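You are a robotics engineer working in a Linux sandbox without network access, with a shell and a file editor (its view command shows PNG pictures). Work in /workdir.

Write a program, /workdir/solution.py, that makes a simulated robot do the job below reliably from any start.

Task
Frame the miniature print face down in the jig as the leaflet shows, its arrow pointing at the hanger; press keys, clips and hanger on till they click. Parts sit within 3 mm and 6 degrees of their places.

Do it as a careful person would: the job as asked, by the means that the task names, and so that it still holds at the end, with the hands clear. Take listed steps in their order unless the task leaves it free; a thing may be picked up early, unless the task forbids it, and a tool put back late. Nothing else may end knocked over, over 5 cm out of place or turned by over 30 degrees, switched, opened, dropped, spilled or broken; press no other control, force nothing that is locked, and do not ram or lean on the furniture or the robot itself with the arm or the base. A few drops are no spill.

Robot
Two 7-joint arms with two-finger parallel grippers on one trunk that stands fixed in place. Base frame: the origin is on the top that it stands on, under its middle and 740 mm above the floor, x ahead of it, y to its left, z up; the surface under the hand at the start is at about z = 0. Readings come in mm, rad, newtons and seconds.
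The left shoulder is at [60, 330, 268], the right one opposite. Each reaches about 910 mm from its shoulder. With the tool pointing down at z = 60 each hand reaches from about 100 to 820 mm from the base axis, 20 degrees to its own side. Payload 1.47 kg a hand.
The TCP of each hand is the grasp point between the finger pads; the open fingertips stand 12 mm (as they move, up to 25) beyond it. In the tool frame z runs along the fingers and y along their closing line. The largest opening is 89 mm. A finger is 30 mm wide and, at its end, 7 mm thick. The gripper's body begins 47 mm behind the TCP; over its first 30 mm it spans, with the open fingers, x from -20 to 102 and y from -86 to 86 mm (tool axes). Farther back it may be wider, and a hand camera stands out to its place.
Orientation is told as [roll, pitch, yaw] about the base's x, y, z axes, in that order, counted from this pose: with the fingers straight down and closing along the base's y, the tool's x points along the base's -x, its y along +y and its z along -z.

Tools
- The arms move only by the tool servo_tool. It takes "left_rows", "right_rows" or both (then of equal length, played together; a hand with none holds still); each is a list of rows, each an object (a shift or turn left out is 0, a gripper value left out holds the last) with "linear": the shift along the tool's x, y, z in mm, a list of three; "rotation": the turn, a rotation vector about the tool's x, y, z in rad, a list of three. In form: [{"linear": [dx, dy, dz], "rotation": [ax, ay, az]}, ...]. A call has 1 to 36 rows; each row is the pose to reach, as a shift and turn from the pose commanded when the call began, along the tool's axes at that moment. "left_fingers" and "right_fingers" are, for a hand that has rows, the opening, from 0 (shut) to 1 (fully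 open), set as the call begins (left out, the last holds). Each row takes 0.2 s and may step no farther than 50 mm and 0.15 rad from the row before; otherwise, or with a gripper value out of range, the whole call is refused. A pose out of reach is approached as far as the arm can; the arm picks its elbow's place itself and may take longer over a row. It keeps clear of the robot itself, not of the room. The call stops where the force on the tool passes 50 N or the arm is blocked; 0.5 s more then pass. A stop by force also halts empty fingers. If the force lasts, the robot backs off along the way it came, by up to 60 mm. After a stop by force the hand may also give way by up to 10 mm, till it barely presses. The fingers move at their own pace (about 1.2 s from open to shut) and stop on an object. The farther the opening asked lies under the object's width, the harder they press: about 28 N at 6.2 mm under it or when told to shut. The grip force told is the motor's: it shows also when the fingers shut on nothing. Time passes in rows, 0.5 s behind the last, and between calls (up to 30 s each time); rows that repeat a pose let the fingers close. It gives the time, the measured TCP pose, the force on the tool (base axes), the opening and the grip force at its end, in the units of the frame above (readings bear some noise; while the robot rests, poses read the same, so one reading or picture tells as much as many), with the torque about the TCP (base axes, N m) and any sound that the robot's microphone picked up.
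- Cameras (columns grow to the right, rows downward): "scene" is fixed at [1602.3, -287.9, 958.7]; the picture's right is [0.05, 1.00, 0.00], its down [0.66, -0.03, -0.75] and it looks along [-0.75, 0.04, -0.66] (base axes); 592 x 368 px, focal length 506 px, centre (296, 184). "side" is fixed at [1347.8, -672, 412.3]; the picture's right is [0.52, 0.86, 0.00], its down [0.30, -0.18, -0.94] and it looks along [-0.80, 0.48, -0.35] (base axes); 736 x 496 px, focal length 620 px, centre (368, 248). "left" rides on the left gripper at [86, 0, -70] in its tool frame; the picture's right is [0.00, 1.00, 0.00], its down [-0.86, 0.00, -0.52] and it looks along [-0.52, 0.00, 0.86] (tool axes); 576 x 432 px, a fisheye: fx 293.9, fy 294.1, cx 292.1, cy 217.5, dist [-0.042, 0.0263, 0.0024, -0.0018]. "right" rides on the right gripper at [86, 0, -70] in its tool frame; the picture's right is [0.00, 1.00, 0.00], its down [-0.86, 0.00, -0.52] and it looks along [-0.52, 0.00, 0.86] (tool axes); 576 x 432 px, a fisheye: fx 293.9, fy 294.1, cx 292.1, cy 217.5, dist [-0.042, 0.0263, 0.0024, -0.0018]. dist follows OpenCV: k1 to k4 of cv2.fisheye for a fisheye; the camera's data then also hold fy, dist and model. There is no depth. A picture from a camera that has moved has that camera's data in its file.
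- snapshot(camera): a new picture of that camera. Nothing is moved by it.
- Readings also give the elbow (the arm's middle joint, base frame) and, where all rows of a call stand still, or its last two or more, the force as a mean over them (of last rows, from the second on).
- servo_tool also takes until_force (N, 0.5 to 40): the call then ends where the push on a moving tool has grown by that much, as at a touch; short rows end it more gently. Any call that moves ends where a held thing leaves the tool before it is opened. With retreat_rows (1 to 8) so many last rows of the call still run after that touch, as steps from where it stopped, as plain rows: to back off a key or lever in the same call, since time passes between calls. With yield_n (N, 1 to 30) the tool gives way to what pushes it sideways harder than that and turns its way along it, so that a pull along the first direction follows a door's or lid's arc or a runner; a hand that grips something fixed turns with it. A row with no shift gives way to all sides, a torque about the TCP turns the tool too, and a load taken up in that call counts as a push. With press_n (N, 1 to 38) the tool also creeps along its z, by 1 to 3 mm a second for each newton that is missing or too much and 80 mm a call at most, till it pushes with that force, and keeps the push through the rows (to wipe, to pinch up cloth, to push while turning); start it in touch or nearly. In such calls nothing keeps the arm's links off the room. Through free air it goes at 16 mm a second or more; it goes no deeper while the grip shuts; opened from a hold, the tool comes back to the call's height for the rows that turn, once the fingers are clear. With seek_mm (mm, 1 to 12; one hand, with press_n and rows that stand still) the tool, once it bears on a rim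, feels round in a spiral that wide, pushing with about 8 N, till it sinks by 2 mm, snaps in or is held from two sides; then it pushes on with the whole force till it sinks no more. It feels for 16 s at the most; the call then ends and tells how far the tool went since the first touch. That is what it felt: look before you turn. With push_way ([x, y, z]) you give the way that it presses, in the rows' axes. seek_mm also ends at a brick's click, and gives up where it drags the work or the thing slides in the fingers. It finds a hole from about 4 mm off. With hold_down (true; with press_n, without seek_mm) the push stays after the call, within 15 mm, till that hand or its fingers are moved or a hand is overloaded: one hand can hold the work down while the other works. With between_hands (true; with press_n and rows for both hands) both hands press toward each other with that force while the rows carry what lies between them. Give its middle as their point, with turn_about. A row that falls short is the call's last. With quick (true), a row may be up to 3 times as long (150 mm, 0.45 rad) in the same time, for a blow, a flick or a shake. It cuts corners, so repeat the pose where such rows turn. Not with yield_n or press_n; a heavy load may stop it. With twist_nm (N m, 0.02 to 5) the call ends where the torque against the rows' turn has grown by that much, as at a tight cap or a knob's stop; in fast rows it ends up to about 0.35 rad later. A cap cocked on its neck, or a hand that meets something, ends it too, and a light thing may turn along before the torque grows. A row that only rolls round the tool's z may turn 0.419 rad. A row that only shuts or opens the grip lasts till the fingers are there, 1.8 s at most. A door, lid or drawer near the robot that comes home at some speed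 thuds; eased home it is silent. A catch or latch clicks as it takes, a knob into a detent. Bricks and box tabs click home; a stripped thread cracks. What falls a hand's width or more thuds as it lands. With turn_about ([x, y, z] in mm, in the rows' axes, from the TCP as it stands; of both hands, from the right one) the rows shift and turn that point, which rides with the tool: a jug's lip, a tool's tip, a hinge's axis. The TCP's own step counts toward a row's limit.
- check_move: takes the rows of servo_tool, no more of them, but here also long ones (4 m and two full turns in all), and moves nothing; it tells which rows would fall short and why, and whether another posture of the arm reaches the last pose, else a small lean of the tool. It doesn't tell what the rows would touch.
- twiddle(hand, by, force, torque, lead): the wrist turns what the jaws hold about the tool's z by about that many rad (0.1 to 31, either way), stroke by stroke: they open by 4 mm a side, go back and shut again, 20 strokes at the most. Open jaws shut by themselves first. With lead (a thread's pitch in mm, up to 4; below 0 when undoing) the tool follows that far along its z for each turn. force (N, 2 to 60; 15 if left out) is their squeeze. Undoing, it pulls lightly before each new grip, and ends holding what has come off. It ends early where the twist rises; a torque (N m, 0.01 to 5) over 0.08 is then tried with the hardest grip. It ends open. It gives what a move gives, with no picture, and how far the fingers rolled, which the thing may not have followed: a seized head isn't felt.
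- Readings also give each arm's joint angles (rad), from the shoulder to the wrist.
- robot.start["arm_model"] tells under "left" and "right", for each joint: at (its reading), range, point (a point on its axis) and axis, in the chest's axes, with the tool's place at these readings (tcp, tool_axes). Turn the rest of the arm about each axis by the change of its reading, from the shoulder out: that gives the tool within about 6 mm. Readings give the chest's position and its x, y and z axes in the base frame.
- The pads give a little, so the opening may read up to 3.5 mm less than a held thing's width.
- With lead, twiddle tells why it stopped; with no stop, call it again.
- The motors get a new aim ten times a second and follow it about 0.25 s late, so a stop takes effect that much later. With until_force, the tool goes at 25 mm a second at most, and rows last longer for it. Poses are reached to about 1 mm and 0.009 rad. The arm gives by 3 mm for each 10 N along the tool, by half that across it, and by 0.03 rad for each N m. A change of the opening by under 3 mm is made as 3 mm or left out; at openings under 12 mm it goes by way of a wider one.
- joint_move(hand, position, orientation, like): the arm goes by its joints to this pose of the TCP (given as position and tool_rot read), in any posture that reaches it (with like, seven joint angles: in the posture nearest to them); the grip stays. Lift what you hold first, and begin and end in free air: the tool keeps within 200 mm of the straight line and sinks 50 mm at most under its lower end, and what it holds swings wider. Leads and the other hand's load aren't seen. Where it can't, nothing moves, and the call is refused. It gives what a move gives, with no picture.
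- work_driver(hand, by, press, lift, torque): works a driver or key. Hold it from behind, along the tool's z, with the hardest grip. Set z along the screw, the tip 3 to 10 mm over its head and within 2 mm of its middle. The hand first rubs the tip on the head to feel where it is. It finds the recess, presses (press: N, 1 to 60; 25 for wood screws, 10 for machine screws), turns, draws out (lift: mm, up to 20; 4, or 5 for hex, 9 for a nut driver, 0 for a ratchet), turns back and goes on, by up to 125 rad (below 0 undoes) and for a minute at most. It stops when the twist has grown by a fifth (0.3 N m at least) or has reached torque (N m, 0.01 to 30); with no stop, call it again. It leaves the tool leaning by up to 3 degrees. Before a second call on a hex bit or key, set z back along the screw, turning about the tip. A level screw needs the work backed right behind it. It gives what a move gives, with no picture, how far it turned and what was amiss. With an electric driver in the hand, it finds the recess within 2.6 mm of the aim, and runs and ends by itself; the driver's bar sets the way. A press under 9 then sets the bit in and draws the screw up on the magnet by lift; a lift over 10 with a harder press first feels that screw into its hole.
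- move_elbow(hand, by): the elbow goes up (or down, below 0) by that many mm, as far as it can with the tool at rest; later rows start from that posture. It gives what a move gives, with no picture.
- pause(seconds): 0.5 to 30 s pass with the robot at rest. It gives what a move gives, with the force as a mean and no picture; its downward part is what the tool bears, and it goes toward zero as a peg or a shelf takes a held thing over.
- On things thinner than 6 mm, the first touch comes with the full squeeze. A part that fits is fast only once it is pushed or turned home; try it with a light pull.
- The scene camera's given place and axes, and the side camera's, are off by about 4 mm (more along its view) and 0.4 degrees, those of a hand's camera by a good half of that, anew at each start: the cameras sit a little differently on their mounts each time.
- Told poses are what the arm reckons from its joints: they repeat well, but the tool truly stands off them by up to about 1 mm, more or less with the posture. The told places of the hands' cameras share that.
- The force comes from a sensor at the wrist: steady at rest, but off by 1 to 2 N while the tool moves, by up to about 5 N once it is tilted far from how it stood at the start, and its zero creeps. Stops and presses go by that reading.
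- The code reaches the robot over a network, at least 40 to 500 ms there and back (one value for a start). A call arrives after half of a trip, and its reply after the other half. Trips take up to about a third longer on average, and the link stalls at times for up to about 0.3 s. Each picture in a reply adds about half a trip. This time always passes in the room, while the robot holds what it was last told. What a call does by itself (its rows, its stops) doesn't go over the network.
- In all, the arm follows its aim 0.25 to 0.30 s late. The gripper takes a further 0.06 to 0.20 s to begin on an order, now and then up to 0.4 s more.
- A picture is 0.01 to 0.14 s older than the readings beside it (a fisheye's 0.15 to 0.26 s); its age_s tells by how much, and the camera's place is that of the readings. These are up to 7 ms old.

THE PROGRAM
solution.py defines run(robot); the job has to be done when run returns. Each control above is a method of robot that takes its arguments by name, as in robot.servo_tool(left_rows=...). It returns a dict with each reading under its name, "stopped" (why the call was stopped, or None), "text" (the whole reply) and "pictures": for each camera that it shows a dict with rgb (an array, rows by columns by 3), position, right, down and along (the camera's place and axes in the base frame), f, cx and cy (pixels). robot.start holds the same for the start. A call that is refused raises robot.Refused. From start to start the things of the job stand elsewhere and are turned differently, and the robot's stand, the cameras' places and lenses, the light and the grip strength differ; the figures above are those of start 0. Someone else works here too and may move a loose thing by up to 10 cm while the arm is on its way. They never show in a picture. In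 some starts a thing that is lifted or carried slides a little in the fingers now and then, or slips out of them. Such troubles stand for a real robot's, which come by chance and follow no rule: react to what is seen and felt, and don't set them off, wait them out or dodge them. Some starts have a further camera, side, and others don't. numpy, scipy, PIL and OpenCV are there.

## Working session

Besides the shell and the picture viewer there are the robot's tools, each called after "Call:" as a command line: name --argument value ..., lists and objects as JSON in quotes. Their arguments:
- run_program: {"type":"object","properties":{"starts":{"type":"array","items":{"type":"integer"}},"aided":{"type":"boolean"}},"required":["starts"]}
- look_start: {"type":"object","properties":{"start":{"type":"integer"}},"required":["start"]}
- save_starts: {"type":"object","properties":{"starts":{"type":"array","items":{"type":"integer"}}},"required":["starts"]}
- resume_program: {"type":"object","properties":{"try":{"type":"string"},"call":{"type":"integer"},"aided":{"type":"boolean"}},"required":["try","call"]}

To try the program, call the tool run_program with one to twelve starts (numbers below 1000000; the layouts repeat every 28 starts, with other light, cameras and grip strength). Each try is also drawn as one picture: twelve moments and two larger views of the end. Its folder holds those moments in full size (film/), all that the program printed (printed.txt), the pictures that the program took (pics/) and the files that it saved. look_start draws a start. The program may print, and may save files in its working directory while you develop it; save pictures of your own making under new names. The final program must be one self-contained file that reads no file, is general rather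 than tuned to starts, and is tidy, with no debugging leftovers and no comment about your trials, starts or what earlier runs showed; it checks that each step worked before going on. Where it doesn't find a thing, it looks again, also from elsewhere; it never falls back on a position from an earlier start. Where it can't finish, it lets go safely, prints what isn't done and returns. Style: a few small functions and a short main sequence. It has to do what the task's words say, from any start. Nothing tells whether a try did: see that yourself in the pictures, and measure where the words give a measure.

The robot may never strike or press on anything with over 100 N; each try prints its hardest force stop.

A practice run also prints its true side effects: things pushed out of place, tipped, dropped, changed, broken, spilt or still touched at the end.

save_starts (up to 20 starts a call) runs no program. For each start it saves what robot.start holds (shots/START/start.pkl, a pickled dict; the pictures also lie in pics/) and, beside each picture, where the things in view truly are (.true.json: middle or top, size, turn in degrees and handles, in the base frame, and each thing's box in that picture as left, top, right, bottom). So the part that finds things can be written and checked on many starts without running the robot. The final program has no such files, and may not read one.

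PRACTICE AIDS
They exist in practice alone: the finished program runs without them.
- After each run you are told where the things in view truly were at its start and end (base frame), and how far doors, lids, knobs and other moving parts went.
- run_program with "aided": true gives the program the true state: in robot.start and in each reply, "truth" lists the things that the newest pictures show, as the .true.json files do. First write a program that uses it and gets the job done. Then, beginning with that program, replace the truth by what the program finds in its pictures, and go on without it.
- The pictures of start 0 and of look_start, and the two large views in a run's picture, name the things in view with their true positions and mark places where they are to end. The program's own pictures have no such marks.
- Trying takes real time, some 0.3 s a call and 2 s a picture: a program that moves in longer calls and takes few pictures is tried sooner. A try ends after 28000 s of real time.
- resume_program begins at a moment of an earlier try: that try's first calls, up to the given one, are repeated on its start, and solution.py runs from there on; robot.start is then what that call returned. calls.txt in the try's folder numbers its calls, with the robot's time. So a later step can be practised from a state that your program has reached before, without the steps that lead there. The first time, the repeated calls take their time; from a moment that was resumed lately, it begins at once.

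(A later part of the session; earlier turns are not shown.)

```bash
cd /workdir; cat dev/p8_steps.py dev/p9_main.py
```

```text
# ---------------------------------------------------------------- bringing parts to their seats

FRAME_TOP = BOARD_Z + PLATE_H + RAIL_H


def line_up(bench, held, seats, gap):
    """Brings the held part over the handiest seat, by pictures that show it together with the frame. Returns that seat."""
    arm, kind, origin = held.arm, held.part.kind, bench.jig
    if kind in RAILS + (KEY,):
        guide = merged(bench.frame_parts(RAILS if kind is KEY else RAILS + (PLATE,)), origin)
    else:
        guide = merged([Part(Kind("frame", FRAME, None), raised(origin, PLATE_H))], origin)
    seat = inv(origin) @ min(seats, key=lambda seat: awkwardness(arm, held.hand_for(seat)))
    arm.travel(held.hand_for(raised(origin @ seat, gap + 4)), gap + 4)
    for tries in range(5):
        held.check()
        view = arm.look()
        if not held.locate(view):
            raise Trouble("the %s has slipped in the fingers" % kind.name)
        place = view.hand @ held.in_hand
        base = fit([view], guide, origin, (2.5, 2.5, 0.5, 0, 0, 0.012), [(kind.shape, place)])
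        origin = base.place
        miss = six_of(inv(raised(origin @ seat, gap)) @ place)
        print('  line', '%.2f/%d' % (base.support, base.count), 'base', six_of(inv(bench.jig) @ origin)[[0, 1, 2, 5]] * [1, 1, 1, 57], 'miss', miss * [1, 1, 1, 57, 57, 57])
        if base.support < 0.5:
            raise Trouble("the frame is not as it was left")
        if tries == 4 or (tries and max(abs(miss[0]), abs(miss[1]) + abs(miss[5]) * kind.shape.radius / 2) < 0.4):
            break
        arm.correct(held.hand_for(raised(origin @ seat, gap)))
    return origin @ seat


def lay_rail(bench, held, seats):
    """Lowers the rail past its neighbours' mitres, then between the jig's corners."""
    arm, goal = held.arm, line_up(bench, held, seats, RAIL_H + 5)
    arm.glide(held.hand_for(goal @ pose(0, -2, RAIL_H + 3)))
    arm.touch_down(10)
    for x, y in ((0, 0.9), (1.3, 1.3), (-1.3, 1.3), (0, 2.2), (2.4, 1.3), (-2.4, 1.3)):
        arm.glide(held.hand_for(goal @ pose(x, y, 11)), speed=60, hold=1)
        arm.touch_down(12.5)
        print('  lower', x, y, held.height_over(goal), six_of(inv(goal) @ held.place())[:2])
        if held.height_over(goal) < 2:
            break
    else:
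        raise Trouble("the rail doesn't go into the jig")
    arm.glide(held.hand_for(goal @ pose(0, -0.5)), speed=20, hold=1)
    held.release()


def put_on(bench, held, seats):
    """Lowers a key into its pocket, or a clip or the hanger onto the pins, feeling round where it meets a rim."""
    arm, kind = held.arm, held.part.kind
    goal = line_up(bench, held, seats, kind.shape.height + 4 if kind is KEY else 10)
    lowest = max(arm.hand[2, 3] - held.height_over(goal), FRAME_TOP + tip_depth(held.width))
    arm.touch_down(arm.hand[2, 3] - lowest + 1)
    print('  down', arm.hand[2, 3] - lowest, six_of(inv(goal) @ held.place())[:2])
    if arm.hand[2, 3] > lowest + 2.2:
        arm.press(6)
    if arm.hand[2, 3] > lowest + 2.2:
        arm.glide(arm.goal, hold=5, press_n=8, seek_mm=3)
        print('  seek', arm.hand[2, 3] - lowest, six_of(inv(goal) @ held.place())[:2], arm.stopped)
        arm.press(6)
    if arm.hand[2, 3] > lowest + 2.2 and not arm.clicks:
        raise Trouble("the %s doesn't go into its place" % kind.name)
    held.release()


HANGING = pose(pitch=np.pi / 2)


def meeting_place(bench, given, taking):
    """Where the hands can meet with most room: the sheet stands upright there, between them."""
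    places = [pose(x, y, z, turn) @ frame((0, 0, 0), np.c_[(0, 0, 1), (1, 0, 0), (0, 1, 0)])
              for x, y, z, turn in product((380, 440), (0, 60), (170, 220), (0, -0.4))]
    return max(places, key=lambda place: min(bench.left.room(given.hand_for(place)), bench.right.room(place @ taking),
                                             bench.right.room(place @ raised(taking, -70))))


def swing_up(arm, hand):
    """Goes to a pose with the fingers level, by way of one with the fingers down."""
    arm.travel(hand @ pose(z=40) @ HANGING)
    if not arm.glide(hand, hold=2):
        raise Trouble("the %s arm was stopped on its way" % arm.side)
    print('  swung', arm.joints, arm.clearance(arm.joints), six_of(inv(hand) @ arm.hand))


def turn_over(bench, kind):
    """The left hand lifts a sheet that lies wrong side up and offers its other side to the right hand."""
    left, right = bench.left, bench.right
    over, taking = pose(z=kind.shape.prisms[0][2], roll=np.pi), grip_at(*kind.grips[0]).hand
    given = take(bench, OVERTURNED[kind])
    if given.in_hand[0, 0] < 0:
        given.in_hand = given.in_hand @ pose(yaw=np.pi)
    place = meeting_place(bench, given, over @ taking)
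    print('  meet', place[:3, 3])
    swing_up(left, given.hand_for(place))
    given.check()
    place = place @ over
    swing_up(right, place @ raised(taking, 70))
    for gap in (30, 0):
        seen = fit([right.look()], kind.shape, place, (6, 5, 5, 0.03, 0.03, 0.03))
        print('  offered %.2f' % seen.support, six_of(inv(place) @ seen.place) * [1, 1, 1, 57, 57, 57])
        if seen.support < 0.45:
            raise Trouble("the %s is not in the left hand" % kind.name)
        place = seen.place
        right.glide(place @ raised(taking, gap), speed=50, opening=67, hold=3)
    shut_on(right, kind, 55)
    held = Held(right, Part(kind, place), inv(right.hand) @ place, 55)
    held.check()
    given.release(7)
    left.glide(left.goal @ pose(z=70))
    left.glide(left.goal @ pose(z=60) @ HANGING)
    left.travel(LEFT_PARK, floor=100)
    right.glide(right.goal @ HANGING)
    print('  after', left.joints, right.joints)
    return held


def fetch_right_side_up(bench, kind, seats):
    """Takes the print or the backing, turned over if need be, and tells its top end."""
    held = take(bench, kind, seats) if any(part.kind is kind for part in bench.loose) else turn_over(bench, kind)
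    for turned in (False, True):
        held.check()
        view = held.arm.look()
        place = top_end(kind, view, view.hand @ held.in_hand)
        if place is not None:
            held.in_hand = inv(view.hand) @ place
            return held
        if not turned:
            held.part.kind = OVERTURNED[kind]
            put_down(bench, held)
            held = turn_over(bench, kind)
    raise Trouble("the %s's top end can't be told" % kind.name)


def lay_sheet(bench, held, seats):
    """Lowers a sheet into the frame as far as the fingers go. The print's arrow and the backing's pins point the same way."""
    arm = held.arm
    goal = line_up(bench, held, seats[:1] if held.part.kind in OVERTURNED else seats, FRAME_TOP - seats[0][2, 3] + 4)
    arm.touch_down(arm.hand[2, 3] - tip_depth(held.width) - FRAME_TOP + 1)
    print('  lower', arm.hand[2, 3] - tip_depth(held.width) - FRAME_TOP, six_of(inv(goal) @ held.place())[:2])
    held.release(3)


# ---------------------------------------------------------------- seating and checking them

def back_off(arm):
    """Raises the empty hand straight up from the frame and opens it."""
    arm.glide(pose(*arm.goal[:2, 3], FRAME_TOP + 55, yaw_of(arm.goal)))
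    arm.glide(raised(arm.goal, 15), opening=FULL_OPEN, hold=7)


def inspect(bench, kind, seat):
    """Backs off and checks that a part lies in its seat: a key by its colour, as its pocket has the same edges. Returns its pose."""
    back_off(bench.right)
    view = bench.right.look()
    if kind is KEY:
        dark = read(key_colour(*tints(view, bench.board)), view.project(footprint(Part(KEY, raised(seat, KEY.shape.height)), 1.0)))
        found = Fit(seat, float(dark.mean() > 0.42))
    else:
        spread = (3, 3, 2, 0.02, 0.02, 0.4 if kind is CLIP else 3 / kind.shape.radius)
        found = fit([view], kind.shape, seat, spread, [(rail.kind.shape, rail.place) for rail in bench.frame_parts(RAILS)])
    miss = six_of(inv(seat) @ found.place)
    print('  result', kind.name, '%.2f/%d' % (found.support, found.count), miss * [1, 1, 1, 57, 57, 57])
    if found.support < 0.5 or abs(miss[:3]).max() > (2.5 if kind in RAILS else 4):
        raise Trouble("the %s is not in its place" % kind.name)
    return found.place


def press_home(bench, kind, seat):
    """Presses on a key, a clip or the hanger with the shut fingertips till it clicks. One that stands on a rim is rubbed round first."""
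    arm, proud = bench.right, False
    top = pose(*seat[:2, 3], seat[2, 3] + kind.shape.height + tip_depth(0), yaw_of(arm.goal))
    for aside in (0, 2, -2):
        if arm.clicks:
            break
        arm.shift(z=top[2, 3] + 17 - arm.hand[2, 3])
        arm.glide(raised(top, 17) @ pose(y=aside), opening=0, hold=3 + int(arm.opening / 14))
        arm.touch_down(19)
        print('  top', (arm.hand - top)[:3, 3])
        proud = (arm.hand - top)[2, 3] > (9 if kind is KEY else 5)
        if not proud:
            arm.press(14, 22, 30, 38, 38)
        elif aside > 0:
            arm.glide(arm.goal, hold=5, press_n=6, seek_mm=3)
            arm.press(2)
    back_off(arm)
    if proud and not arm.clicks:
        raise Trouble("the %s stands too high to be pressed" % kind.name)
    if not arm.clicks:
        inspect(bench, kind, seat)


def leave_loose(bench, kind, seat):
    """Keys are pressed only once all four are in, so that a rail can still be lifted for one that is on its head."""
    bench.right.shift(z=25)


def press_key(bench, key):
    """A key that has fallen may be on its head, which doesn't show. It then doesn't click, and has to come out again."""
    arm, top = bench.right, raised(key.place, KEY.shape.height + tip_depth(0) + 17)
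    arm.clicks = 0
    arm.travel(min((top @ pose(yaw=turn * np.pi / 4) for turn in range(8)),
                   key=lambda hand: awkwardness(arm, hand) + abs(yaw_of(inv(arm.goal) @ hand))), 20, FRAME_TOP + 15)
    bench.fitted.remove(key)
    bench.trails[KEY] = [key.place]
    press_home(bench, KEY, key.place)
    bench.fitted.append(key)
    rails = [rail for rail in bench.frame_parts(RAILS) if key in bench.keys_in(rail) and not any(other.clicked for other in bench.keys_in(rail))]
    if key.found and rails and not arm.clicks:
        lift_out(bench, min(rails, key=lambda rail: np.linalg.norm(rail.place[:2, 3] - arm.shoulder[:2])), key)
    key.pressed, key.clicked = True, bool(arm.clicks)


def lift_out(bench, rail, wrong):
    """Lifts a rail out of the jig, and its keys with it, and lays it on the board."""
    print('  lift out', rail.kind.name)
    keys = {key: inv(rail.place) @ key.place for key in bench.keys_in(rail)}
    bench.fitted = [part for part in bench.fitted if part is not rail and part not in keys]
    bench.loose.append(rail)
    move_away(bench, rail)
    for key, link in keys.items():
        key.kind, key.place = (KEY_ON_ITS_HEAD, rail.place @ link @ pose(yaw=np.pi / 2)) if key is wrong else (KEY, rail.place @ link)
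        bench.loose.append(key)
    raise Trouble("a key was on its head")


def aim_clip(bench, seat, slack):
    """Turns a clip on its pin till its tongue points straight inward."""
    arm = bench.right
    for _ in range(3):
        place = inspect(bench, CLIP, seat)
        error = wrap(yaw_of(place) - yaw_of(seat))
        if abs(error) < slack:
            return True
        hand = pose(*place[:2, 3], seat[2, 3] + 5 + tip_depth(12), yaw_of(arm.goal) + error)
        arm.glide(raised(hand, 20), opening=20, hold=6)
        arm.glide(hand, speed=25, until_force=4, hold=1)
        shut_on(arm, CLIP, 12)
        arm.glide(arm.goal @ pose(yaw=-error), hold=3, twist_nm=0.4)
        print('  turned', error * 57, arm.stopped, arm.squeeze, arm.opening)
        arm.set_opening(20)
    return False


def fasten_clip(bench, kind, seat):
    aim_clip(bench, seat, 0.04)
    press_home(bench, kind, seat)
    if not aim_clip(bench, seat, 0.07):
        bench.flaws.append("a clip may stand askew")


def lies_flat(bench, kind, seat):
    """Feels with the open fingers whether both ends of a sheet lie at its depth in the frame."""
    arm, top = bench.right, seat[2, 3] + kind.shape.prisms[0][2] + tip_depth(FULL_OPEN) - 0.9
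    probe = min(either_way(pose(*seat[:2, 3], top, yaw_of(seat) + np.pi / 2)), key=lambda hand: awkwardness(arm, hand))
    back_off(arm)
    arm.travel(raised(probe, 25), 25, FRAME_TOP + 15)
    arm.touch_down(arm.hand[2, 3] - top + 4)
    gap = arm.hand[2, 3] - top - bench.depth_error
    print('  probe', gap, bench.depth_error)
    back_off(arm)
    if gap < (-2.2 if kind in (PANE, BACKING) else -1.1):
        raise Trouble("the %s is not in the frame" % kind.name)
    bench.depth_error += gap * (gap < 2.5)
    return gap < 2.5


def tuck_in(arm, seat):
    """Wipes along the frame's back toward the opening from all four sides, for a sheet that hangs on its rim."""
    for x, y, way in ((22, 28, np.pi / 2), (-22, -28, -np.pi / 2), (60.5, -20, 0), (-60.5, 20, np.pi)):
        rim = pose(*apply(seat, (x, y, 0))[:2], FRAME_TOP + tip_depth(0), yaw_of(seat) + way)
        hand = min(either_way(rim @ pose(21, yaw=np.pi / 2)), key=lambda hand: awkwardness(arm, hand))
        wipe(arm, hand, -15.5 * rim[:3, 0], floor=FRAME_TOP + 20)


def seat_sheet(bench, kind, seat):
    for _ in range(2):
        if lies_flat(bench, kind, seat):
            return
        bench.right.look()  # DEBUG
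        tuck_in(bench.right, seat)
    if not lies_flat(bench, kind, seat):
        raise Trouble("the %s hangs on the frame's rim" % kind.name)


# ---------------------------------------------------------------- the job

TRIES_PER_STEP = 8
STEPS = ([(kind, seat, lay_rail, inspect) for kind, seat in RAIL_SEATS]
         + [(KEY, seat, put_on, leave_loose) for seat in KEY_SEATS]
         + [(kind, seat, lay_sheet, seat_sheet) for kind, seat in SHEET_SEATS.items()]
         + [(CLIP, seat, put_on, fasten_clip) for seat in CLIP_SEATS]
         + [(HANGER, HANGER_SEAT, put_on, press_home)])


def steps_left(bench):
    return [step for step in STEPS
            if not any(part.kind is step[0] and apart(part.place, bench.jig @ step[1]) < 1 for part in bench.fitted)]


def lost_over(held, seat):
    """Whether the hand has just lost its part right over the seat, so that it may have fallen into place."""
    miss = inv(seat) @ held.place()
    return not held.still_held() and np.hypot(*miss[:2, 3]) < 6 and miss[2, 3] < 40 and abs(yaw_of(miss @ miss)) < 0.2


def fit_part(bench, kind, seat, bring, finish):
    seat, bench.right.clicks = bench.jig @ seat, 0
    seats = either_way(seat) if kind.shape.period == np.pi else [seat]
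    held = (fetch_right_side_up if kind in OVERTURNED else take)(bench, kind, seats)
    try:
        bring(bench, held, seats)
    except Trouble:
        if not lost_over(held, seat):
            raise
        print('  lost over the seat')
        held.part.found = bench.surveys
        held.release()
    bench.trails[kind].append(seat)
    finish(bench, kind, seat)
    bench.fitted.append(replace(held.part, place=seat, pressed=False, clicked=bench.right.clicks > 0))
    bench.misses.clear()


def advance(bench):
    """Fits the next part or, once all keys are in, presses one: first the one that is least sure to click."""
    keys = bench.frame_parts([KEY])
    waiting = [key for key in keys if not (key.pressed or key.clicked)]
    if waiting and len(keys) == KIT[KEY]:
        press_key(bench, max(waiting, key=lambda key: key.found))
    else:
        fit_part(bench, *steps_left(bench)[0])


def let_go(bench):
    """Frees both hands: what they still hold is laid on the board."""
    for arm in (bench.left, bench.right):
        if arm.held and not arm.held.still_held():
            print('  lost at', arm.held.place()[:3, 3])
            bench.trails[arm.held.part.kind.family].append(arm.held.place())
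            arm.load, arm.held = FINGERTIPS, None
        if tilt_of(arm.hand) > 1.2:
            arm.glide(arm.goal @ pose(z=60) @ HANGING)
        arm.shift(z=max(0, 110 - arm.hand[2, 3]))
    for arm in (bench.left, bench.right):
        if arm.held:
            put_down(bench, arm.held)
        arm.set_opening(FULL_OPEN)
        if arm is bench.left and apart(arm.hand, LEFT_PARK) > 20:
            arm.travel(LEFT_PARK, floor=100)


def do_next_step(bench):
    """Does one more step. After a mishap it frees the hands, looks over the board and tries again."""
    for attempt in range(TRIES_PER_STEP):
        try:
            if attempt:
                let_go(bench)
                tidy(bench)
            return advance(bench)
        except (Trouble, bench.robot.Refused) as trouble:
            print("TROUBLE %s" % trouble, bench.robot.n)  # DEBUG
            bench.right.look()  # DEBUG
            reason = trouble
    raise Trouble(reason)


def give_up(bench):
    """Leaves the hands empty and clear. What can't be brought to a free spot is set down right under the hand."""
    with suppress(Trouble, bench.robot.Refused):
        let_go(bench)
    for arm in (bench.left, bench.right):
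        if arm.held:
            arm.touch_down(arm.hand[2, 3])
            arm.held.release()
            arm.shift(z=80)


def run(robot):
    bench = Bench(robot)
    try:
        bench.find_place()
        bench.survey()
        while steps_left(bench):
            do_next_step(bench)
    except (Trouble, robot.Refused) as trouble:
        bench.flaws.append("%s, so these are not fitted: %s" % (trouble, ", ".join(step[0].name for step in steps_left(bench))))
        if bench.fitted:
            give_up(bench)
    for flaw in bench.flaws + ["a %s didn't click" % part.kind.name for part in bench.frame_parts(FALLEN) if not part.clicked]:
        print("Not done: " + flaw)
```

```bash
cd /workdir; cat dev/p6_parts.py; cat dev/clean.py dev/data.py dev/ed.py
```

```text
# ---------------------------------------------------------------- the parts

def near(value, middle, width):
    return ramp(abs(value - middle), 1.6 * width, 0.6 * width)


def rail_colour(bright, red, yellow, glare):
    return ramp(yellow, 0.22, 0.32) * ramp(yellow - 1.5 * red, 0.32, 0.22)


def key_colour(bright, red, yellow, glare):
    return ramp(bright, -0.3, -0.6) * ramp(red, -0.02, 0.06) * near(yellow, 0.0, 0.14)


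def brass_colour(bright, red, yellow, glare):
    return np.maximum(ramp(yellow - 1.5 * red, 0.17, 0.36) * ramp(yellow, 0.05, 0.2), glare)


def pane_colour(bright, red, yellow, glare):
    return near(red, -0.135, 0.06) * near(yellow, -0.07, 0.06) * near(bright, -0.1, 0.3)


def teal_colour(bright, red, yellow, glare):
    return ramp(red, -0.25, -0.4)


def print_colour(bright, red, yellow, glare):
    white = ramp(bright, 0.0, 0.15) * ramp(red + yellow, -0.15, -0.3)
    return np.max([teal_colour(bright, red, yellow, glare), white, ramp(red, 0.2, 0.35)], 0)


def backing_colour(bright, red, yellow, glare):
    return near(red, 0.14, 0.07) * near(yellow, 0.2, 0.08)


@dataclass(eq=False)
class Kind:
    """What a part looks like and how it may be held: by a grip to fit it, by a tow to draw it nearer.
    Each is a place along the part, the hand's yaw, the fingertips' height, the width between them and any tilt.
    side tells which hand takes it by a grip. A part that lies the wrong way up is a kind of its own in the same family."""
    name: str
    shape: Shape
    colour: object
    grips: list = ()
    tows: list = ()
    side: str = "right"
    family: object = None

    def __post_init__(self):
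        self.family = self.family or self


def both_ways(grips):
    return [(x, yaw + turn, *rest) for x, yaw, *rest in grips for turn in (0, np.pi)]


def all_round(tip, width):
    return [(0, yaw, tip, width) for yaw in np.arange(-8, 8) * np.pi / 8]


def rail_kind(name, half, shifts):
    return Kind(name, rail_shape(half), rail_colour, both_ways((x, 0, 9.5, 30) for x in shifts),
                both_ways((x, 0, 5, 30) for x in shifts + (half - 36, 36 - half)) + all_round(RAIL_H - 0.3, 4.4))


def sheet_kind(name, shape, colour, tip, tows=()):
    """Where a sheet lies flat on something, only the corners of tilted fingers get a hold on it."""
    grips = [(x * side, np.pi * (side < 0), tip, 55) for x in (-20, 0, -38, 20, 38) for side in (1, -1)]
    return Kind(name, shape, colour, grips + both_ways((x, 0, 0.7, 55, 0.25) for x in (0, -25, 25)), both_ways([(0, 0, tip, 55)]) + list(tows))


def overturned_kind(kind, name):
    """A sheet that lies wrong side up. The left hand takes it off its middle, which leaves room for the right hand."""
    tip = kind.grips[0][2] - 0.5
    grips = [(20, 0, tip, 55), (-20, np.pi, tip, 55), (14, 0, 0.7, 55, 0.25), (-14, np.pi, 0.7, 55, 0.25)]
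    return Kind(name, kind.shape, kind.colour, grips, kind.tows[:2], "left", kind)


def toppled_kind(kind, pitch, yaw):
    """A small part that has fallen over. Its x points to where its top is, and so does the hand that rights it."""
    shape = kind.shape.toppled(pose(pitch=pitch) @ pose(yaw=yaw))
    length, width = shape.high - shape.low - 2
    sides = (1, -1) if pitch > 2 else (1,)
    return Kind("fallen " + kind.name, shape, kind.colour, [(side * (13.5 - length / 2), np.pi * (side < 0), 1.0, width) for side in sides],
                both_ways([(0, 0, 1.0, width), (0, np.pi / 2, 1.0, length)]), family=kind)


SHEET = box(60, 27.5)
BACKING_H = 7.2
HANGER_PINS = [(34.0, 12.0), (34.0, -12.0)]
LONG_RAIL = rail_kind("long rail", 90.4, (0, 15, -15, 30, -30))
SHORT_RAIL = rail_kind("short rail", 57.8, (0, 9, -9))
KEY_OUTLINE = [(9.25, 5.75), (0, 2.9), (-9.25, 5.75), (-9.25, -5.75), (0, -2.9), (9.25, -5.75)]
KEY = Kind("key", Shape([(KEY_OUTLINE, 0, 14)], period=np.pi, spacing=1.2), key_colour,
           *(both_ways([(0, 0, tip, 11.5), (0, np.pi / 2, tip, 18.5)]) for tip in (7.5, 3)))
PANE = sheet_kind("pane", Shape([(SHEET, 0, 2)], period=np.pi), pane_colour, -3.0)
MAT = sheet_kind("mat", Shape([(SHEET, 0, 2)], [(box(47.2, 17.2), 0, 2)], np.pi), teal_colour, -3.0)
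PRINT = sheet_kind("print", PANE.shape, print_colour, -3.0)
BACKING = sheet_kind("backing", Shape([(SHEET, 0, BACKING_H)] + [(disc(2.2, *pin), BACKING_H, 12) for pin in HANGER_PINS], period=np.pi,
                                      skip=lambda points: (abs(points[:, 0]) < 50) & (abs(points[:, 1]) < 20)),
                     backing_colour, 1.0, both_ways((x, 0, BACKING_H + 0.3, 28.4) for x in (34, -34)))
CLIP = Kind("clip", Shape([(np.vstack([disc(6)[5:16], disc(4, 21)[15:], disc(4, 21)[:6]]), 0, 2), (disc(6), 0, 10.3),
                           (disc(5), 10.3, 12)], spacing=1.2),
            brass_colour, all_round(4.5, 12), all_round(3, 12))
HANGER = Kind("hanger", Shape([(box(17.5, 5.7), 8, 9.4), (disc(5.8, 12), 0, 8), (disc(5.8, -12), 0, 8)], period=np.pi, spacing=1.2),
              brass_colour, both_ways([(0, 0, 3, 12)]), both_ways([(0, 0, 3, 12), (0, np.pi / 2, 3, 35.5)]))
BLOCK = Kind("block", Shape([(box(17.5, 6), 0, 8)], period=np.pi), backing_colour)
PLATE = Kind("jig", JIG, None)
REST = Kind("rest", Shape([(box(72, 42), 0, 8)], spacing=100), None)
OVERTURNED = {PRINT: overturned_kind(PRINT, "face-up print"), BACKING: overturned_kind(BACKING, "upside-down backing")}
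RAILS, SHEETS = (LONG_RAIL, SHORT_RAIL), (PANE, MAT, PRINT, BACKING, *OVERTURNED.values())
FALLEN = {kind: [toppled_kind(kind, *np.radians(turn)) for turn in turns] for kind, turns in (
    (KEY, [(90, 90), (90, 0)]), (CLIP, [(90, 84.5), (90, -84.5), (180, 90)]), (HANGER, [(90, 90), (180, 90)]))}
KEY_ON_ITS_HEAD = toppled_kind(KEY, np.pi, np.pi / 2)
KIT = {LONG_RAIL: 2, SHORT_RAIL: 2, BACKING: 1, MAT: 1, PRINT: 1, PANE: 1, HANGER: 1, CLIP: 4, KEY: 4, BLOCK: 8}

RAIL_SEATS = [(LONG_RAIL, pose(0, -43, PLATE_H)), (LONG_RAIL, pose(0, 43, PLATE_H, np.pi)),
              (SHORT_RAIL, pose(75.5, 0, PLATE_H, np.pi / 2)), (SHORT_RAIL, pose(-75.5, 0, PLATE_H, -np.pi / 2))]
KEY_SEATS = [pose(75.5 * x, 43 * y, PLATE_H + RAIL_H - 14, -x * y * np.pi / 4) for x, y in ((1, 1), (-1, -1), (1, -1), (-1, 1))]
SHEET_SEATS = {kind: pose(z=PLATE_H + LIP_H + 2 * layer, yaw=np.pi) for layer, kind in enumerate(SHEETS[:4])}
CLIP_SEATS = [seat @ pose(z=RAIL_H, yaw=np.pi / 2) for _, seat in RAIL_SEATS]
HANGER_SEAT = SHEET_SEATS[BACKING] @ pose(HANGER_PINS[0][0], 0, BACKING_H, np.pi / 2)
FRAME = Shape([(box(90.5, 58), 0, RAIL_H)],
              [(outline, 0, RAIL_H) for outline in [box(60.5, 28)] + [apply(seat, np.c_[KEY_OUTLINE, np.zeros(6)])[:, :2] for seat in KEY_SEATS]],
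              skip=lambda points: points[:, 2] < RAIL_H)


@dataclass(eq=False)
class Part:
    """found counts the surveys before the one that found it: a part that was found late has been moved or has fallen."""
    kind: Kind
    place: np.ndarray
    score: float = 0.0
    support: float = 0.0
    found: int = 0
    pressed: bool = False
    clicked: bool = False


def tints(view, board):
    """Brightness, redness and yellowness of each pixel, measured against the board's own colour, and its glare."""
    logs = np.log(cv2.GaussianBlur(view.rgb, (0, 0), 0.7) + 8)
    points = ground(pose(), BOARD_HALF, 0, 5.0).reshape(-1, 3)
    points = apply(board, points[(abs(points[:, 0] - JIG_ON_BOARD) > 115) | (abs(points[:, 1]) > 85)])
    seen = read(logs, view.project(points[view.sees(points)]))
    red, green, blue = np.moveaxis(logs - (np.median(seen, 0) if len(seen) else 0), -1, 0)
    return np.float32([(red + green + blue) / 3, red - green, green - blue, ramp(view.rgb[..., :2].min(2), 238, 250)])


def best_views(views, point, count):
    seeing = [view for view in views if view.sees(point + np.array([(0, 0, 0), (12, 12, 0), (-12, -12, 0)])).all()]
    return sorted(seeing, key=lambda view: np.linalg.norm(view.place[:3, 3] - point))[:count]


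def on_board(points, board, margin=0.0):
    return (abs(apply(inv(board), points)[..., :2]) < np.subtract(BOARD_HALF, margin)).all(-1)


def heights(points, board, parts):
    """Height of the table, the board or the topmost part at each point."""
    top = BOARD_Z * on_board(points, board)
    for part in parts:
        local = apply(inv(part.place), points)
        top = np.maximum(top, points[..., 2] - local[..., 2] + part.kind.shape.span(local)[1])
    return top


def colour_finds(kind, views, board, parts):
    """Places on and around the board that look like the kind of part, other than those of small parts that are known."""
    points = ground(board, np.add(BOARD_HALF, 50), BOARD_Z, 1.0 if kind.shape.radius < 30 else 2.0)
    if kind in FALLEN:
        points[..., 2] = cv2.medianBlur(np.float32(heights(points, board, [part for part in parts if part.kind.family not in FALLEN])), 5)
    levels = (8,) if kind in SHEETS else (2, 16) if kind in RAILS else (2, 12) if kind is KEY else (0.55 * kind.shape.height,)
    evidence = top_view(views, [kind.colour(*tints(view, board)) for view in views], points, levels)
    if kind is PRINT:
        evidence *= on_board(points, board, 6)
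    if kind in FALLEN:
        known = heights(points, board, [part for part in parts if part.kind.colour is kind.colour]) > BOARD_Z
        evidence *= 1 - cv2.dilate(np.uint8(known), np.ones((7, 7)))
    for score, place in matches(evidence, points, kind.shape, 5, KIT[kind] + (25 if kind in FALLEN else 5)):
        best = settle(kind, best_views(views, place[:3, 3], 4), place) if score > 0.15 else Fit(place)
        if best.support > 0.1:
            yield Part(kind, best.place, score * best.support * (1 if best.support > 0.55 else 0.5), best.support)


def settle(kind, views, place):
    """Fits a part that was found by its colour, either way round and at whatever height and slant it lies."""
    turn = 7 / kind.shape.radius
    guesses = [(pose(z=5), (5, 5, 7, 0, 0, turn))] if kind in SHEETS else [(pose(), (5, 5, 1, 0, 0, turn))]
    if kind in RAILS + SHEETS:
        guesses += [(pose(z=7, roll=roll, pitch=pitch), (5, 5, 6, 0.12, 0.07, turn))
                    for roll, pitch in ((0, 0), (0.2, 0), (-0.2, 0), (0, 0.12), (0, -0.12))]
    if kind in RAILS:
        guesses += [(guess @ pose(y=7, yaw=np.pi), spread) for guess, spread in guesses]
    fits = [fit(views, kind.shape, place @ guess, spread) for guess, spread in guesses]
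    best = max(fits, key=lambda found: found.support - 0.03 * (tilt_of(found.place) > 1e-3))
    return Fit(levelled(best.place), best.support)


def levelled(place):
    """The pose made exact, if it is about flat on the board or on the blocks that the sheets start on."""
    for level in (BOARD_Z, BOARD_Z + BLOCK.shape.height):
        if tilt_of(place) < 0.025 and abs(place[2, 3] - level) < 1.6:
            return pose(*place[:2, 3], level, yaw_of(place))
    return place


def resting(kind, level, board, parts):
    """The pose in which a large part, let down at this place, comes to rest on what lies under it."""
    points = footprint(Part(kind, pose()), 3.0)
    under = heights(apply(level, points), board, parts)
    z, along, across = linprog((1, 0, 0), -np.c_[np.ones(len(points)), points[:, :2]], -under, bounds=(None, None)).x
    return raised(level, z) @ pose(pitch=-np.arctan(along), roll=np.arctan(across))


def resting_fits(kind, views, around, shifts, board, parts):
    """Fits of a large part that start from where it would come to rest, at these shifts and turns from a place."""
    nearby = best_views(views, pose(*around[:2, 3], 20)[:3, 3], 4)
    seeds = [resting(kind, pose(*around[:2, 3], yaw=yaw_of(around)) @ pose(x, y, yaw=turn), board, parts) for x, y, turn in shifts if nearby]
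    return narrowed(nearby, kind.shape, seeds, (7, 6, 4, 0.1, 0.06, 7 / kind.shape.radius),
                    lambda place: not any(mistaken(Part(kind, place), other) for other in parts))


def candidates(kind, views, board, parts, last_places=()):
    """Finds for a kind of part, the likeliest first. If the clear ones aren't enough, edges are sought around the others and its last places."""
    finds = sorted(colour_finds(kind, views, board, parts), key=lambda part: -part.score)
    if kind in RAILS + SHEETS:
        yield from (part for part in finds if part.support > 0.8)
        finds = [part for part in finds if part.support <= 0.8]
        searches = [(last, TRIALS[:140, :3] * (40, 35, 0.5)) for last in last_places]
        searches += [(part.place, TRIALS[:24, :3] * (16, 14, 0.15)) for part in finds if last_places and not any(mistaken(part, other) for other in parts)]
        finds += [Part(kind, levelled(found.place), found.support - (0.28 if kind in RAILS else 0.45), found.support)
                  for around, shifts in searches for found in resting_fits(kind, views, around, shifts, board, parts)]
    yield from sorted(finds, key=lambda part: -part.score)[:10]


def colour_share(kind, place, views, board):
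    """How much of the part, if it is there, shows its own colour."""
    points = footprint(Part(kind, pose()), 1.5)
    points[:, 2] = np.mean(kind.shape.span(points), 0)
    return np.mean([read(kind.colour(*tints(view, board)), view.project(apply(place, points))).mean() for view in views])


def small_fit(kind, views, spots, leaning):
    """The best fit of a small part around any of the spots, as it lies level there or leans at any slant."""
    shape = kind.shape
    centred = pose(*-(shape.low + shape.high) / 2)
    if leaning:
        seeds = [pose(*spots[-1] + (0, 0, 4 + 4 * z), shape.period * yaw / 2, 0.55 * pitch, 0.55 * roll) @ raised(centred, -shape.height / 2)
                 for yaw, pitch, roll, z in TRIALS[1:41, :4]]
        return max(narrowed(views, shape, seeds, (6, 6, 6, 0.25, 0.25, 0.25)), key=lambda found: found.support)
    rough = max((fit(views, shape, pose(*spot, yaw) @ centred, (7, 7, 1, 0, 0, 0.25))
                 for spot, yaw in product(spots, np.arange(0, shape.period, 0.45))), key=lambda found: found.support)
    fine = fit(views, shape, rough.place, (2, 2, 3, 0.2, 0.2, 0.1))
    return fine if fine.support > rough.support + 0.08 else rough


def examine(arm, part, board, parts):
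    """Looks closely, from three sides, at what may be a small part. Returns it as it stands, lies or leans."""
    middle = footprint(part).mean(0)
    views = views_of(arm, [(middle, yaw) for yaw in np.arange(3) * 2 * np.pi / 3], 165, 0.45)
    levels = np.unique(np.round(np.percentile(heights(middle + np.c_[disc(9), np.zeros(20)], board, parts), (10, 90), method="nearest")))
    best = Part(part.kind, part.place)
    for leaning in (False, True):
        for kind in [part.kind] + FALLEN[part.kind] if views and best.score < 0.78 else ():
            found = small_fit(kind, views, [np.r_[middle[:2], level] for level in levels], leaning)
            score = (found.support - 0.06 * leaning) * ramp(colour_share(kind, found.place, views, board), 0.1, 0.65)
            best = max(best, Part(kind, found.place, score, found.support), key=lambda part: part.score)
    print('  examine', len(views), middle, levels, best.kind.name, '%.2f/%.2f' % (best.score, best.support), best.place[:3, 3], 'tilt %.2f' % tilt_of(best.place))
    return best


def footprint(part, cell=2.0):
    shape = part.kind.shape
    points = ground(pose(), (shape.radius,) * 2, 0, cell).reshape(-1, 3)
    return apply(part.place, points[np.isfinite(shape.span(points)[1])])


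def overlap(first, second):
    """Share of the first part's footprint that lies over or under the second."""
    return np.isfinite(second.kind.shape.span(apply(inv(second.place), footprint(first)))[1]).mean()


def rests_on(upper, lower):
    points = footprint(upper)
    local = apply(inv(lower.place), points)
    top = lower.kind.shape.span(local)[1]
    return np.isfinite(top).any() and np.median((local[:, 2] - top)[np.isfinite(top)]) > -0.5 * lower.kind.shape.height - 1


def mistaken(part, other):
    """Whether a find is just another look at a part that is known already."""
    return overlap(part, other) > 0.3 and not (rests_on(part, other) and part.place[2, 3] > other.place[2, 3] + 5)


def merged(parts, origin):
    """One shape, in the origin's frame, of parts that stand upright."""
    prisms, edges = [], []
    for part in parts:
        link, shape = inv(origin) @ part.place, part.kind.shape
        prisms += [(apply(link, np.c_[outline, 0 * outline[:, 0]])[:, :2], low + link[2, 3], high + link[2, 3])
                   for outline, low, high in shape.prisms]
        edges.append(shape.moved_edges(link))
    shape = Shape(prisms, spacing=100)
    shape.edges = np.vstack(edges)
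    return shape


def log_colours(view, place, points):
    return np.log(read(view.rgb, view.project(apply(place, points))) + 8)


def shows_picture(view, place):
    """Whether the print lies with its picture up: the picture's ground is teal, the back is white with a blue arrow."""
    colours = log_colours(view, place, ground(pose(), (45, 18), 2, 2.0))
    return np.mean((colours[..., 1] - colours[..., 0] > 0.3) & (colours[..., 2] - colours[..., 1] < 0.3)) > 0.12


def top_end(kind, view, place):
    """The pose of the print or the backing with x toward the arrow's head or the hanger's pins; None if these don't show."""
    def mark(way):
        if kind is PRINT:
            colours = log_colours(view, way, np.vstack([ground(pose(25, y), (20, 2), 2, 1.0) for y in (9, -9)]))
            return np.mean(colours[..., 2] - colours[..., 0] > 0.3)
        patches = [log_colours(view, way, ground(pose(*pin), (5, 5), 8, 0.4)).reshape(-1, 3) for pin in HANGER_PINS]
        return np.mean([np.percentile(np.linalg.norm(patch - np.median(patch, 0), axis=1), 95) for patch in patches])

    ways = sorted(((mark(way), way) for way in (place, place @ pose(yaw=np.pi))), key=lambda pair: pair[0])
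    print('  top end', kind.name, ways[0][0], ways[1][0])
    clear = not shows_picture(view, place) if kind is PRINT else ways[1][0] > 0.35
    return ways[1][1] if clear and ways[1][0] > 1.5 * ways[0][0] + 0.03 else None
from data import *
def cl(r):
    d='/workdir/runs/045_start%d'%r;fs=[f for f in sorted(glob.glob(d+'/pics/*.png'),key=lambda f:int(f.split('/')[-1].split('_')[0])) if '/000_' not in f]
    ref=sorted(x for x in glob.glob('/workdir/runs/0[34]*_start*/s0.pkl') if int(x.split('start')[-1].split('/')[0])%28==r%28 and '041' not in x)[-1]
    b=arms(state(ref[:-7],0));vs=[View(load_pic(f),CAMERA_IN_HAND,89) for f in fs[:4]]
    b.jig,mount=adjusted(vs,b.jig,CAMERA_IN_HAND);b.board=b.jig@pose(16);b.fitted=[Part(PLATE,b.jig)];b.right.mount=mount
    print(ref,'jig',six_of(b.jig)*S,'mount',six_of(inv(CAMERA_IN_HAND)@mount)*S,[round(fit([v],JIG,b.jig,(.3,.3,.3,0,0,0)).support,2) for v in vs])
    return b,(lambda k,o=89:View(load_pic(fs[k]),mount,o)),fs
from sol import *
from lib import load_pic,save
import pickle,glob,json,time,sys
np.set_printoptions(precision=2,suppress=True,linewidth=200)
S=np.array([1,1,1,57.3,57.3,57.3])
def rundir(p): return (glob.glob('/workdir/runs/'+p) or sorted(glob.glob('/workdir/runs/%s*'%p)))[-1]
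def pics(d,cam='right'):
    return [f for f in sorted(glob.glob(d+'/pics/*_%s.png'%cam),key=lambda f:int(f.split('/')[-1].split('_')[0])) if '/000_' not in f]
def truth(s):
    T={}
    for f in glob.glob(f'/workdir/shots/{s%28}/pics/*.true.json'):
        for t in json.load(open(f))['things']: T[(t['name'],tuple(t['centre']))]=t
    return list(T.values())
K={k.name:k for k in list(KIT)+[PLATE,*OVERTURNED.values()]+sum(FALLEN.values(),[])}
def state(d,n=0):
    st=pickle.load(open(d+'/s%d.pkl'%n,'rb'));b=Bench.__new__(Bench);b.jig=st['jig'];b.board=st.get('board',b.jig@pose(16))
    b.loose=[Part(K[n],p) for n,p,*_ in st['loose']];b.fitted=[Part(K[n],p) for n,p,*_ in st['fitted']];b.st=st;b.rests=[Part(REST,p) for n,p,*_ in st.get('rests',[])];b.trails={k:[] for k in KIT};b.surveys=0;b.misses=[];return b
def view(d,b,f,opening=89,side='right'):
    a=b.st['arms'][side];return View(load_pic(f),a['mount'],opening,np.mean(a['offsets'],0))
def load(p,a=4,z=14):
    d=rundir(p)
    if glob.glob(d+'/cal.pkl'):
        jig,leaflet,mount=pickle.load(open(d+'/cal.pkl','rb'));b=Bench.__new__(Bench);b.jig=jig;b.loose=[];b.fitted=[Part(PLATE,jig)]
        return b,[View(load_pic(f),mount,89) for f in pics(d)[a:z]]
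    b=state(d);return b,[view(d,b,f) for f in pics(d)[a:z]]
def draw(v,shape,place,im=None,k=3,col=(255,0,0)):
    if im is None: im=cv2.resize(v.rgb.astype(np.uint8),None,fx=k,fy=k,interpolation=cv2.INTER_CUBIC)
    e=shape.seen_edges(apply(inv(place),v.place[:3,3]))
    for p in v.project(apply(place,e[:,:3])): cv2.circle(im,tuple(int(x) for x in (p+.5)*k),1,col,-1)
    return im
def crop(v,im,point,r,k=3):
    c=(v.project(np.array([point]))[0]*k).astype(int);return cv2.getRectSubPix(im,(2*r,2*r),(float(c[0]),float(c[1])))
def show(ims,cols=4):
    while len(ims)%cols: ims.append(ims[0]*0)
    cv2.imwrite('/tmp/a.png',np.vstack([np.hstack(ims[i:i+cols]) for i in range(0,len(ims),cols)])[...,::-1])
def arms(b):
    import copy
    for s in('right','left'):
        a=Arm.__new__(Arm);vars(a).update(copy.deepcopy(b.st['arms'][s]));a.held=None;setattr(b,s,a)
    return b
K['rest']=REST
def looks(p):
    d=sorted(glob.glob('/workdir/runs/%s'%p))[-1];L=pickle.load(open(d+'/looks.pkl','rb'))
    fs=[f for f in sorted(glob.glob(d+'/pics/*.png'),key=lambda f:(int(f.split('/')[-1].split('_')[0]),f)) if '/000_' not in f][-len(L):]
    def get(k):
        l=L[k];v=View(load_pic(fs[k]),l['mount'],l['opening'],l['offset']);v.info=l;return v
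    return d,get,L
def sub(f,a,b,n=1):
    s=open(f).read();assert a in s,(f,a);open(f,'w').write(s.replace(a,b) if n==0 else s.replace(a,b,n))
def swap(f,start,end,new):
    s=open(f).read();a=s.index(start);b=s.index(end,a+1) if end else len(s);open(f,'w').write(s[:a]+new+s[b:])
```

```bash
cd /workdir/runs/045_start1002; ls | head; wc -l calls.txt; sed -n 1,3p calls.txt | cut -c1-400; cat printed.txt; ls pics | wc -l; ls pics | sed -n 1,20p
```

```text
calls.txt
film
film.png
pics
printed.txt
solution.py
1385 calls.txt
1 6.8 s joint_move
2 8.9 s servo_tool
3 15.5 s joint_move
Not done: the left arm was stopped on its way, so these are not fitted: print, backing, clip, clip, clip, clip, hanger
654
000_left.json
000_left.png
000_right.json
000_right.png
000_scene.json
000_scene.png
000_side.json
000_side.png
007_right.json
007_right.png
011_right.json
011_right.png
014_right.json
014_right.png
018_right.json
018_right.png
022_right.json
022_right.png
025_right.json
025_right.png
```

```bash
cd /workdir; cat dev/mkexp.py dev/exp_head.py dev/e_steps.py dev/mkfinal.py
```

```text
import sys,pickle,base64,subprocess,glob,numpy as np
# usage: mkexp.py body.py [run:step] [NAME=value ...]
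subprocess.run(['sh','/workdir/dev/mk.sh'],cwd='/workdir/dev')
s=open('/workdir/dev/sol.py').read()+open('/workdir/dev/exp_head.py').read()+'STATE=None;STATES={};RESURVEY=0;LAST=99\n'
for a in sys.argv[2:]:
    if '=' in a: s+=a+'\n';continue
    r,n=a.split(':');n,_,c=n.partition('@');d=sorted(glob.glob('/workdir/runs/%s'%r))[-1];st=pickle.load(open(d+'/s%s.pkl'%n,'rb'))
    if c: st['call']=int(c)
    t=[float(l.split()[1]) for l in open(d+'/calls.txt') if l.split()[0]==str(st['call'])][0];print('resume',d.split('/')[-1],'at call',st['call'],t)
    s+='import base64\nSTATES[%f]=pickle.loads(base64.b64decode(%r))\n'%(t,base64.b64encode(pickle.dumps(st)))
open('/workdir/solution.py','w').write(s+open(sys.argv[1]).read())

import pickle,copy,traceback,builtins
np.set_printoptions(precision=2,suppress=True,linewidth=200)
LOG=open('log.txt','w');LOOKS=[];SHORT=[]
def print(*a):
    builtins.print(*a,file=LOG);LOG.flush()
    if str(a[0]).startswith(('CRASH','DONE','Not done','Done')): builtins.print(' '.join(map(str,a))[-400:])
_note=Arm._note
def _n2(s,r):
    _note(s,r)
    x=[l[:130] for l in s.text.split('\n') if not l.startswith(('time_s','left_','right_','chest','right joints','left joints','hardest','stops so','the right tool went')) and 'as much as was asked' not in l and 'it sank and bears' not in l]
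    if x and r is not s.robot.start: print('   !!',x)
Arm._note=_n2
_look=Arm.look
def _l2(s):
    v=_look(s);h=s.held
    LOOKS.append(dict(side=s.side,call=s.robot.n,mount=s.mount,opening=s.opening,offset=np.mean(s.offsets,0),kind=h and h.part.kind.name,in_hand=h and h.in_hand,lens={k:x for k,x in v.lens.items() if k!='rgb'}))
    pickle.dump(LOOKS,open('looks.pkl','wb'));print('   #%d'%(len(LOOKS)-1))
    return v
Arm.look=_l2
class Counted:
    def __init__(s,r,n=0): s.r,s.n,s.start,s.Refused=r,n,r.start,r.Refused
    def __getattr__(s,k):
        def f(**a):
            out=getattr(s.r,k)(**a);s.n+=1;return out
        return f
def dump(b,name):
    arms={a.side:{k:v for k,v in vars(a).items() if k not in('robot','held')} for a in(b.right,b.left)}
    pickle.dump(dict(jig=b.jig,board=b.board,surveys=b.surveys,arms=arms,call=b.right.robot.n,depth_error=b.depth_error,**{k:[(p.kind.name,p.place,p.found,p.pressed,p.clicked) for p in getattr(b,k)] for k in('loose','fitted','rests')}),open(name+'.pkl','wb'))
def restore(robot,d):
    K={k.name:k for k in list(KIT)+[PLATE,REST,*OVERTURNED.values()]+sum(FALLEN.values(),[])};K['head']=KEY_ON_ITS_HEAD;b=Bench.__new__(Bench);b.surveys=1;b.flaws=[];b.misses=[];b.trails={k:[] for k in KIT};b.robot=robot;b.depth_error=d.get('depth_error',0.);b.jig=np.array(d['jig']);b.board=d.get('board',b.jig@pose(16));b.surveys=d.get('surveys',1)
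    for s in('right','left'):
        a=Arm.__new__(Arm);a.clicks=0;vars(a).update(copy.deepcopy(d['arms'][s]));a.robot=robot;a.held=None;setattr(b,s,a)
        if abs(a.joints-robot.start[s+'_joint angles']).max()>.01: a._note(robot.start);a.goal=a.hand
    for k in('loose','fitted','rests'): setattr(b,k,[Part(K[n],np.array(p),0,0,*(r or (0,k=='fitted',k=='fitted'))) for n,p,*r in d.get(k,[])])
    return b
FAULTS=globals().get('FAULTS',0);PLAN={};SEEN=[];NOW=[0]
def drop(held,why):
    a=held.arm;w=a.opening;print('FAULT',why,held.part.kind.name,np.round(apply(inv(B.jig),(a.hand@held.in_hand)[:3,3])))
    a.set_opening(w+16);a.set_opening(max(w-7,0));raise Trouble('dropped')
_line=line_up
def line_up(b,held,seats,gap):
    f=PLAN.pop(NOW[0],None);a=held.arm
    if f=='lift': drop(held,f)
    if f=='transit':
        p=a.hand@held.in_hand;u=RNG.uniform(.3,.95);q=pose(*(p[:2,3]*(1-u)+u*seats[0][:2,3]),SAFE_Z+8,yaw_of(p)+RNG.uniform(-.6,.6))
        a.travel(held.hand_for(q));drop(held,f)
    if f=='edge':
        p=a.hand@held.in_hand;U=np.linspace(0,1,50)[:,None];Q=p[:2,3]*(1-U)+U*seats[0][:2,3];J=abs(apply(inv(b.jig),np.c_[Q,0*U]))[:,:2]
        i=np.argmax((J<np.array([106.7,74.1])+RNG.uniform(-12,25)*min(1,held.part.kind.shape.radius/40)).all(1))
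        a.travel(held.hand_for(pose(*Q[i],SAFE_Z+2,yaw_of(p)+U[i,0]*wrap(yaw_of(seats[0])-yaw_of(p),np.pi))));drop(held,f)
    if f=='topple': a.travel(raised(tipping_pose(b,held),25+RNG.uniform(0,30)),25);drop(held,f)
    g=_line(b,held,seats,gap)
    if f=='line': a.shift(*RNG.uniform(-2,2,2),4,hold=1);drop(held,f)
    if f=='offset':
        m=pose(*(RNG.uniform(1.2,3.5,2)*RNG.choice([-1,1],2)*RNG.permutation([1,RNG.choice([0,1])])));print('FAULT offset',m[:2,3]);a.correct(held.hand_for(raised(g@m,gap)))
    if f in('turn','snapped'):
        print('FAULT',f);a.correct(held.hand_for(raised(g@pose(yaw=RNG.choice([-.16,.16])),gap)));SKIP[:]=[1]*(f=='snapped')
    return g
SKIP=[];_aim=aim_clip
def aim_clip(b,seat,slack):
    if SKIP: SKIP.pop();return
    return _aim(b,seat,slack)
_swing=swing_up
def swing_up(arm,hand):
    _swing(arm,hand)
    if PLAN.get(NOW[0])=='hand' and arm.held: PLAN.pop(NOW[0]);drop(arm.held,'hand')
def run(robot):
    global B,RNG,STATE
    if STATES: STATE=STATES[min(STATES,key=lambda t:abs(t-robot.start['time_s']))]
    RNG=np.random.default_rng(int(abs(np.sum(robot.start['pictures'].get('scene',{}).get('position',robot.start['right_position'])))*100)+FAULTS)
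    if FAULTS:
        c=lambda x:x[RNG.integers(len(x))]
        PLAN[c([0,1,2,3])]=c(['lift','transit','transit','line']);PLAN[c([4,5,6,7])]=c(['transit','line','topple'])
        s=RNG.permutation([8,9,10,11])
        for k in s[:2]: PLAN[int(k)]=c(['lift','transit','transit','transit','line']+['hand']*3*int(k==10))
        s=RNG.permutation([12,13,14,15]);PLAN[int(s[0])]=c(['snapped','','']);PLAN[c([int(s[1]),16])]=c(['transit','line','topple'])
        if FAULTS>=10:
            PLAN.clear()
            for k in(c([0,1,2,3]),8,9,10,11,c([12,13,14,15]),16): PLAN[k]='edge'
            PLAN[c([4,5,6,7])]=c(['line','line','edge'])
        if FAULTS>=20:
            PLAN.clear()
            for k in list(RNG.permutation([8,9,10,11])[:2])+list(RNG.permutation([c([0,1,2,3]),c([4,5,6,7]),c([12,13,14,15]),16])[:2]): PLAN[int(k)]=c(['edge','edge','transit'])
        if globals().get('FIXED'): PLAN.clear();PLAN.update(FIXED(RNG,c))
        print('PLAN',PLAN)
    robot=Counted(robot,STATE['call'] if STATE else 0)
    try:
        if STATE: b=restore(robot,STATE)
        else: b=Bench(robot);b.find_place()
        B=b
        if not STATE or RESURVEY: b.survey()
        while steps_left(b):
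            n=NOW[0]=[s is steps_left(b)[0] for s in STEPS].index(True)
            if n>LAST or len(SEEN)>=globals().get('COUNT',999): break
            m=n+100*SEEN.count(n);SEEN.append(n);dump(b,'s%d'%m);print('STEP',m,STEPS[n][0].name,'call',robot.n)
            do_next_step(b)
    except Trouble as e: print('Not done',e)
    except Exception as e: print('CRASH',traceback.format_exc())
    dump(b,'s99')
    try:
        if steps_left(b): give_up(b)
    except Exception as e: print('CRASH',traceback.format_exc())
    print('DONE',len(b.fitted)-1,b.flaws+[p.kind.name+' no click' for p in b.frame_parts(FALLEN) if not p.clicked])
import subprocess,re,ast
subprocess.run(['sh','/workdir/dev/mk.sh'],cwd='/workdir/dev')
out=[l for l in open('/workdir/dev/sol.py') if not l.strip().startswith("print('") and not l.rstrip().endswith('# DEBUG')]
s=''.join(out);t=ast.parse(s)
names=[n.name for n in ast.walk(t) if isinstance(n,(ast.FunctionDef,ast.ClassDef))]+[x.id for n in t.body if isinstance(n,ast.Assign) for tg in n.targets for x in ast.walk(tg) if isinstance(x,ast.Name)]
for n in set(names):
    if len(re.findall(r'\b%s\b'%n,s))<2 and not n.startswith('__') and n!='run': print('unused',n)
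open('/workdir/solution.py','w').write(s);print(len(out),'lines; longest',max(map(len,out)))
```

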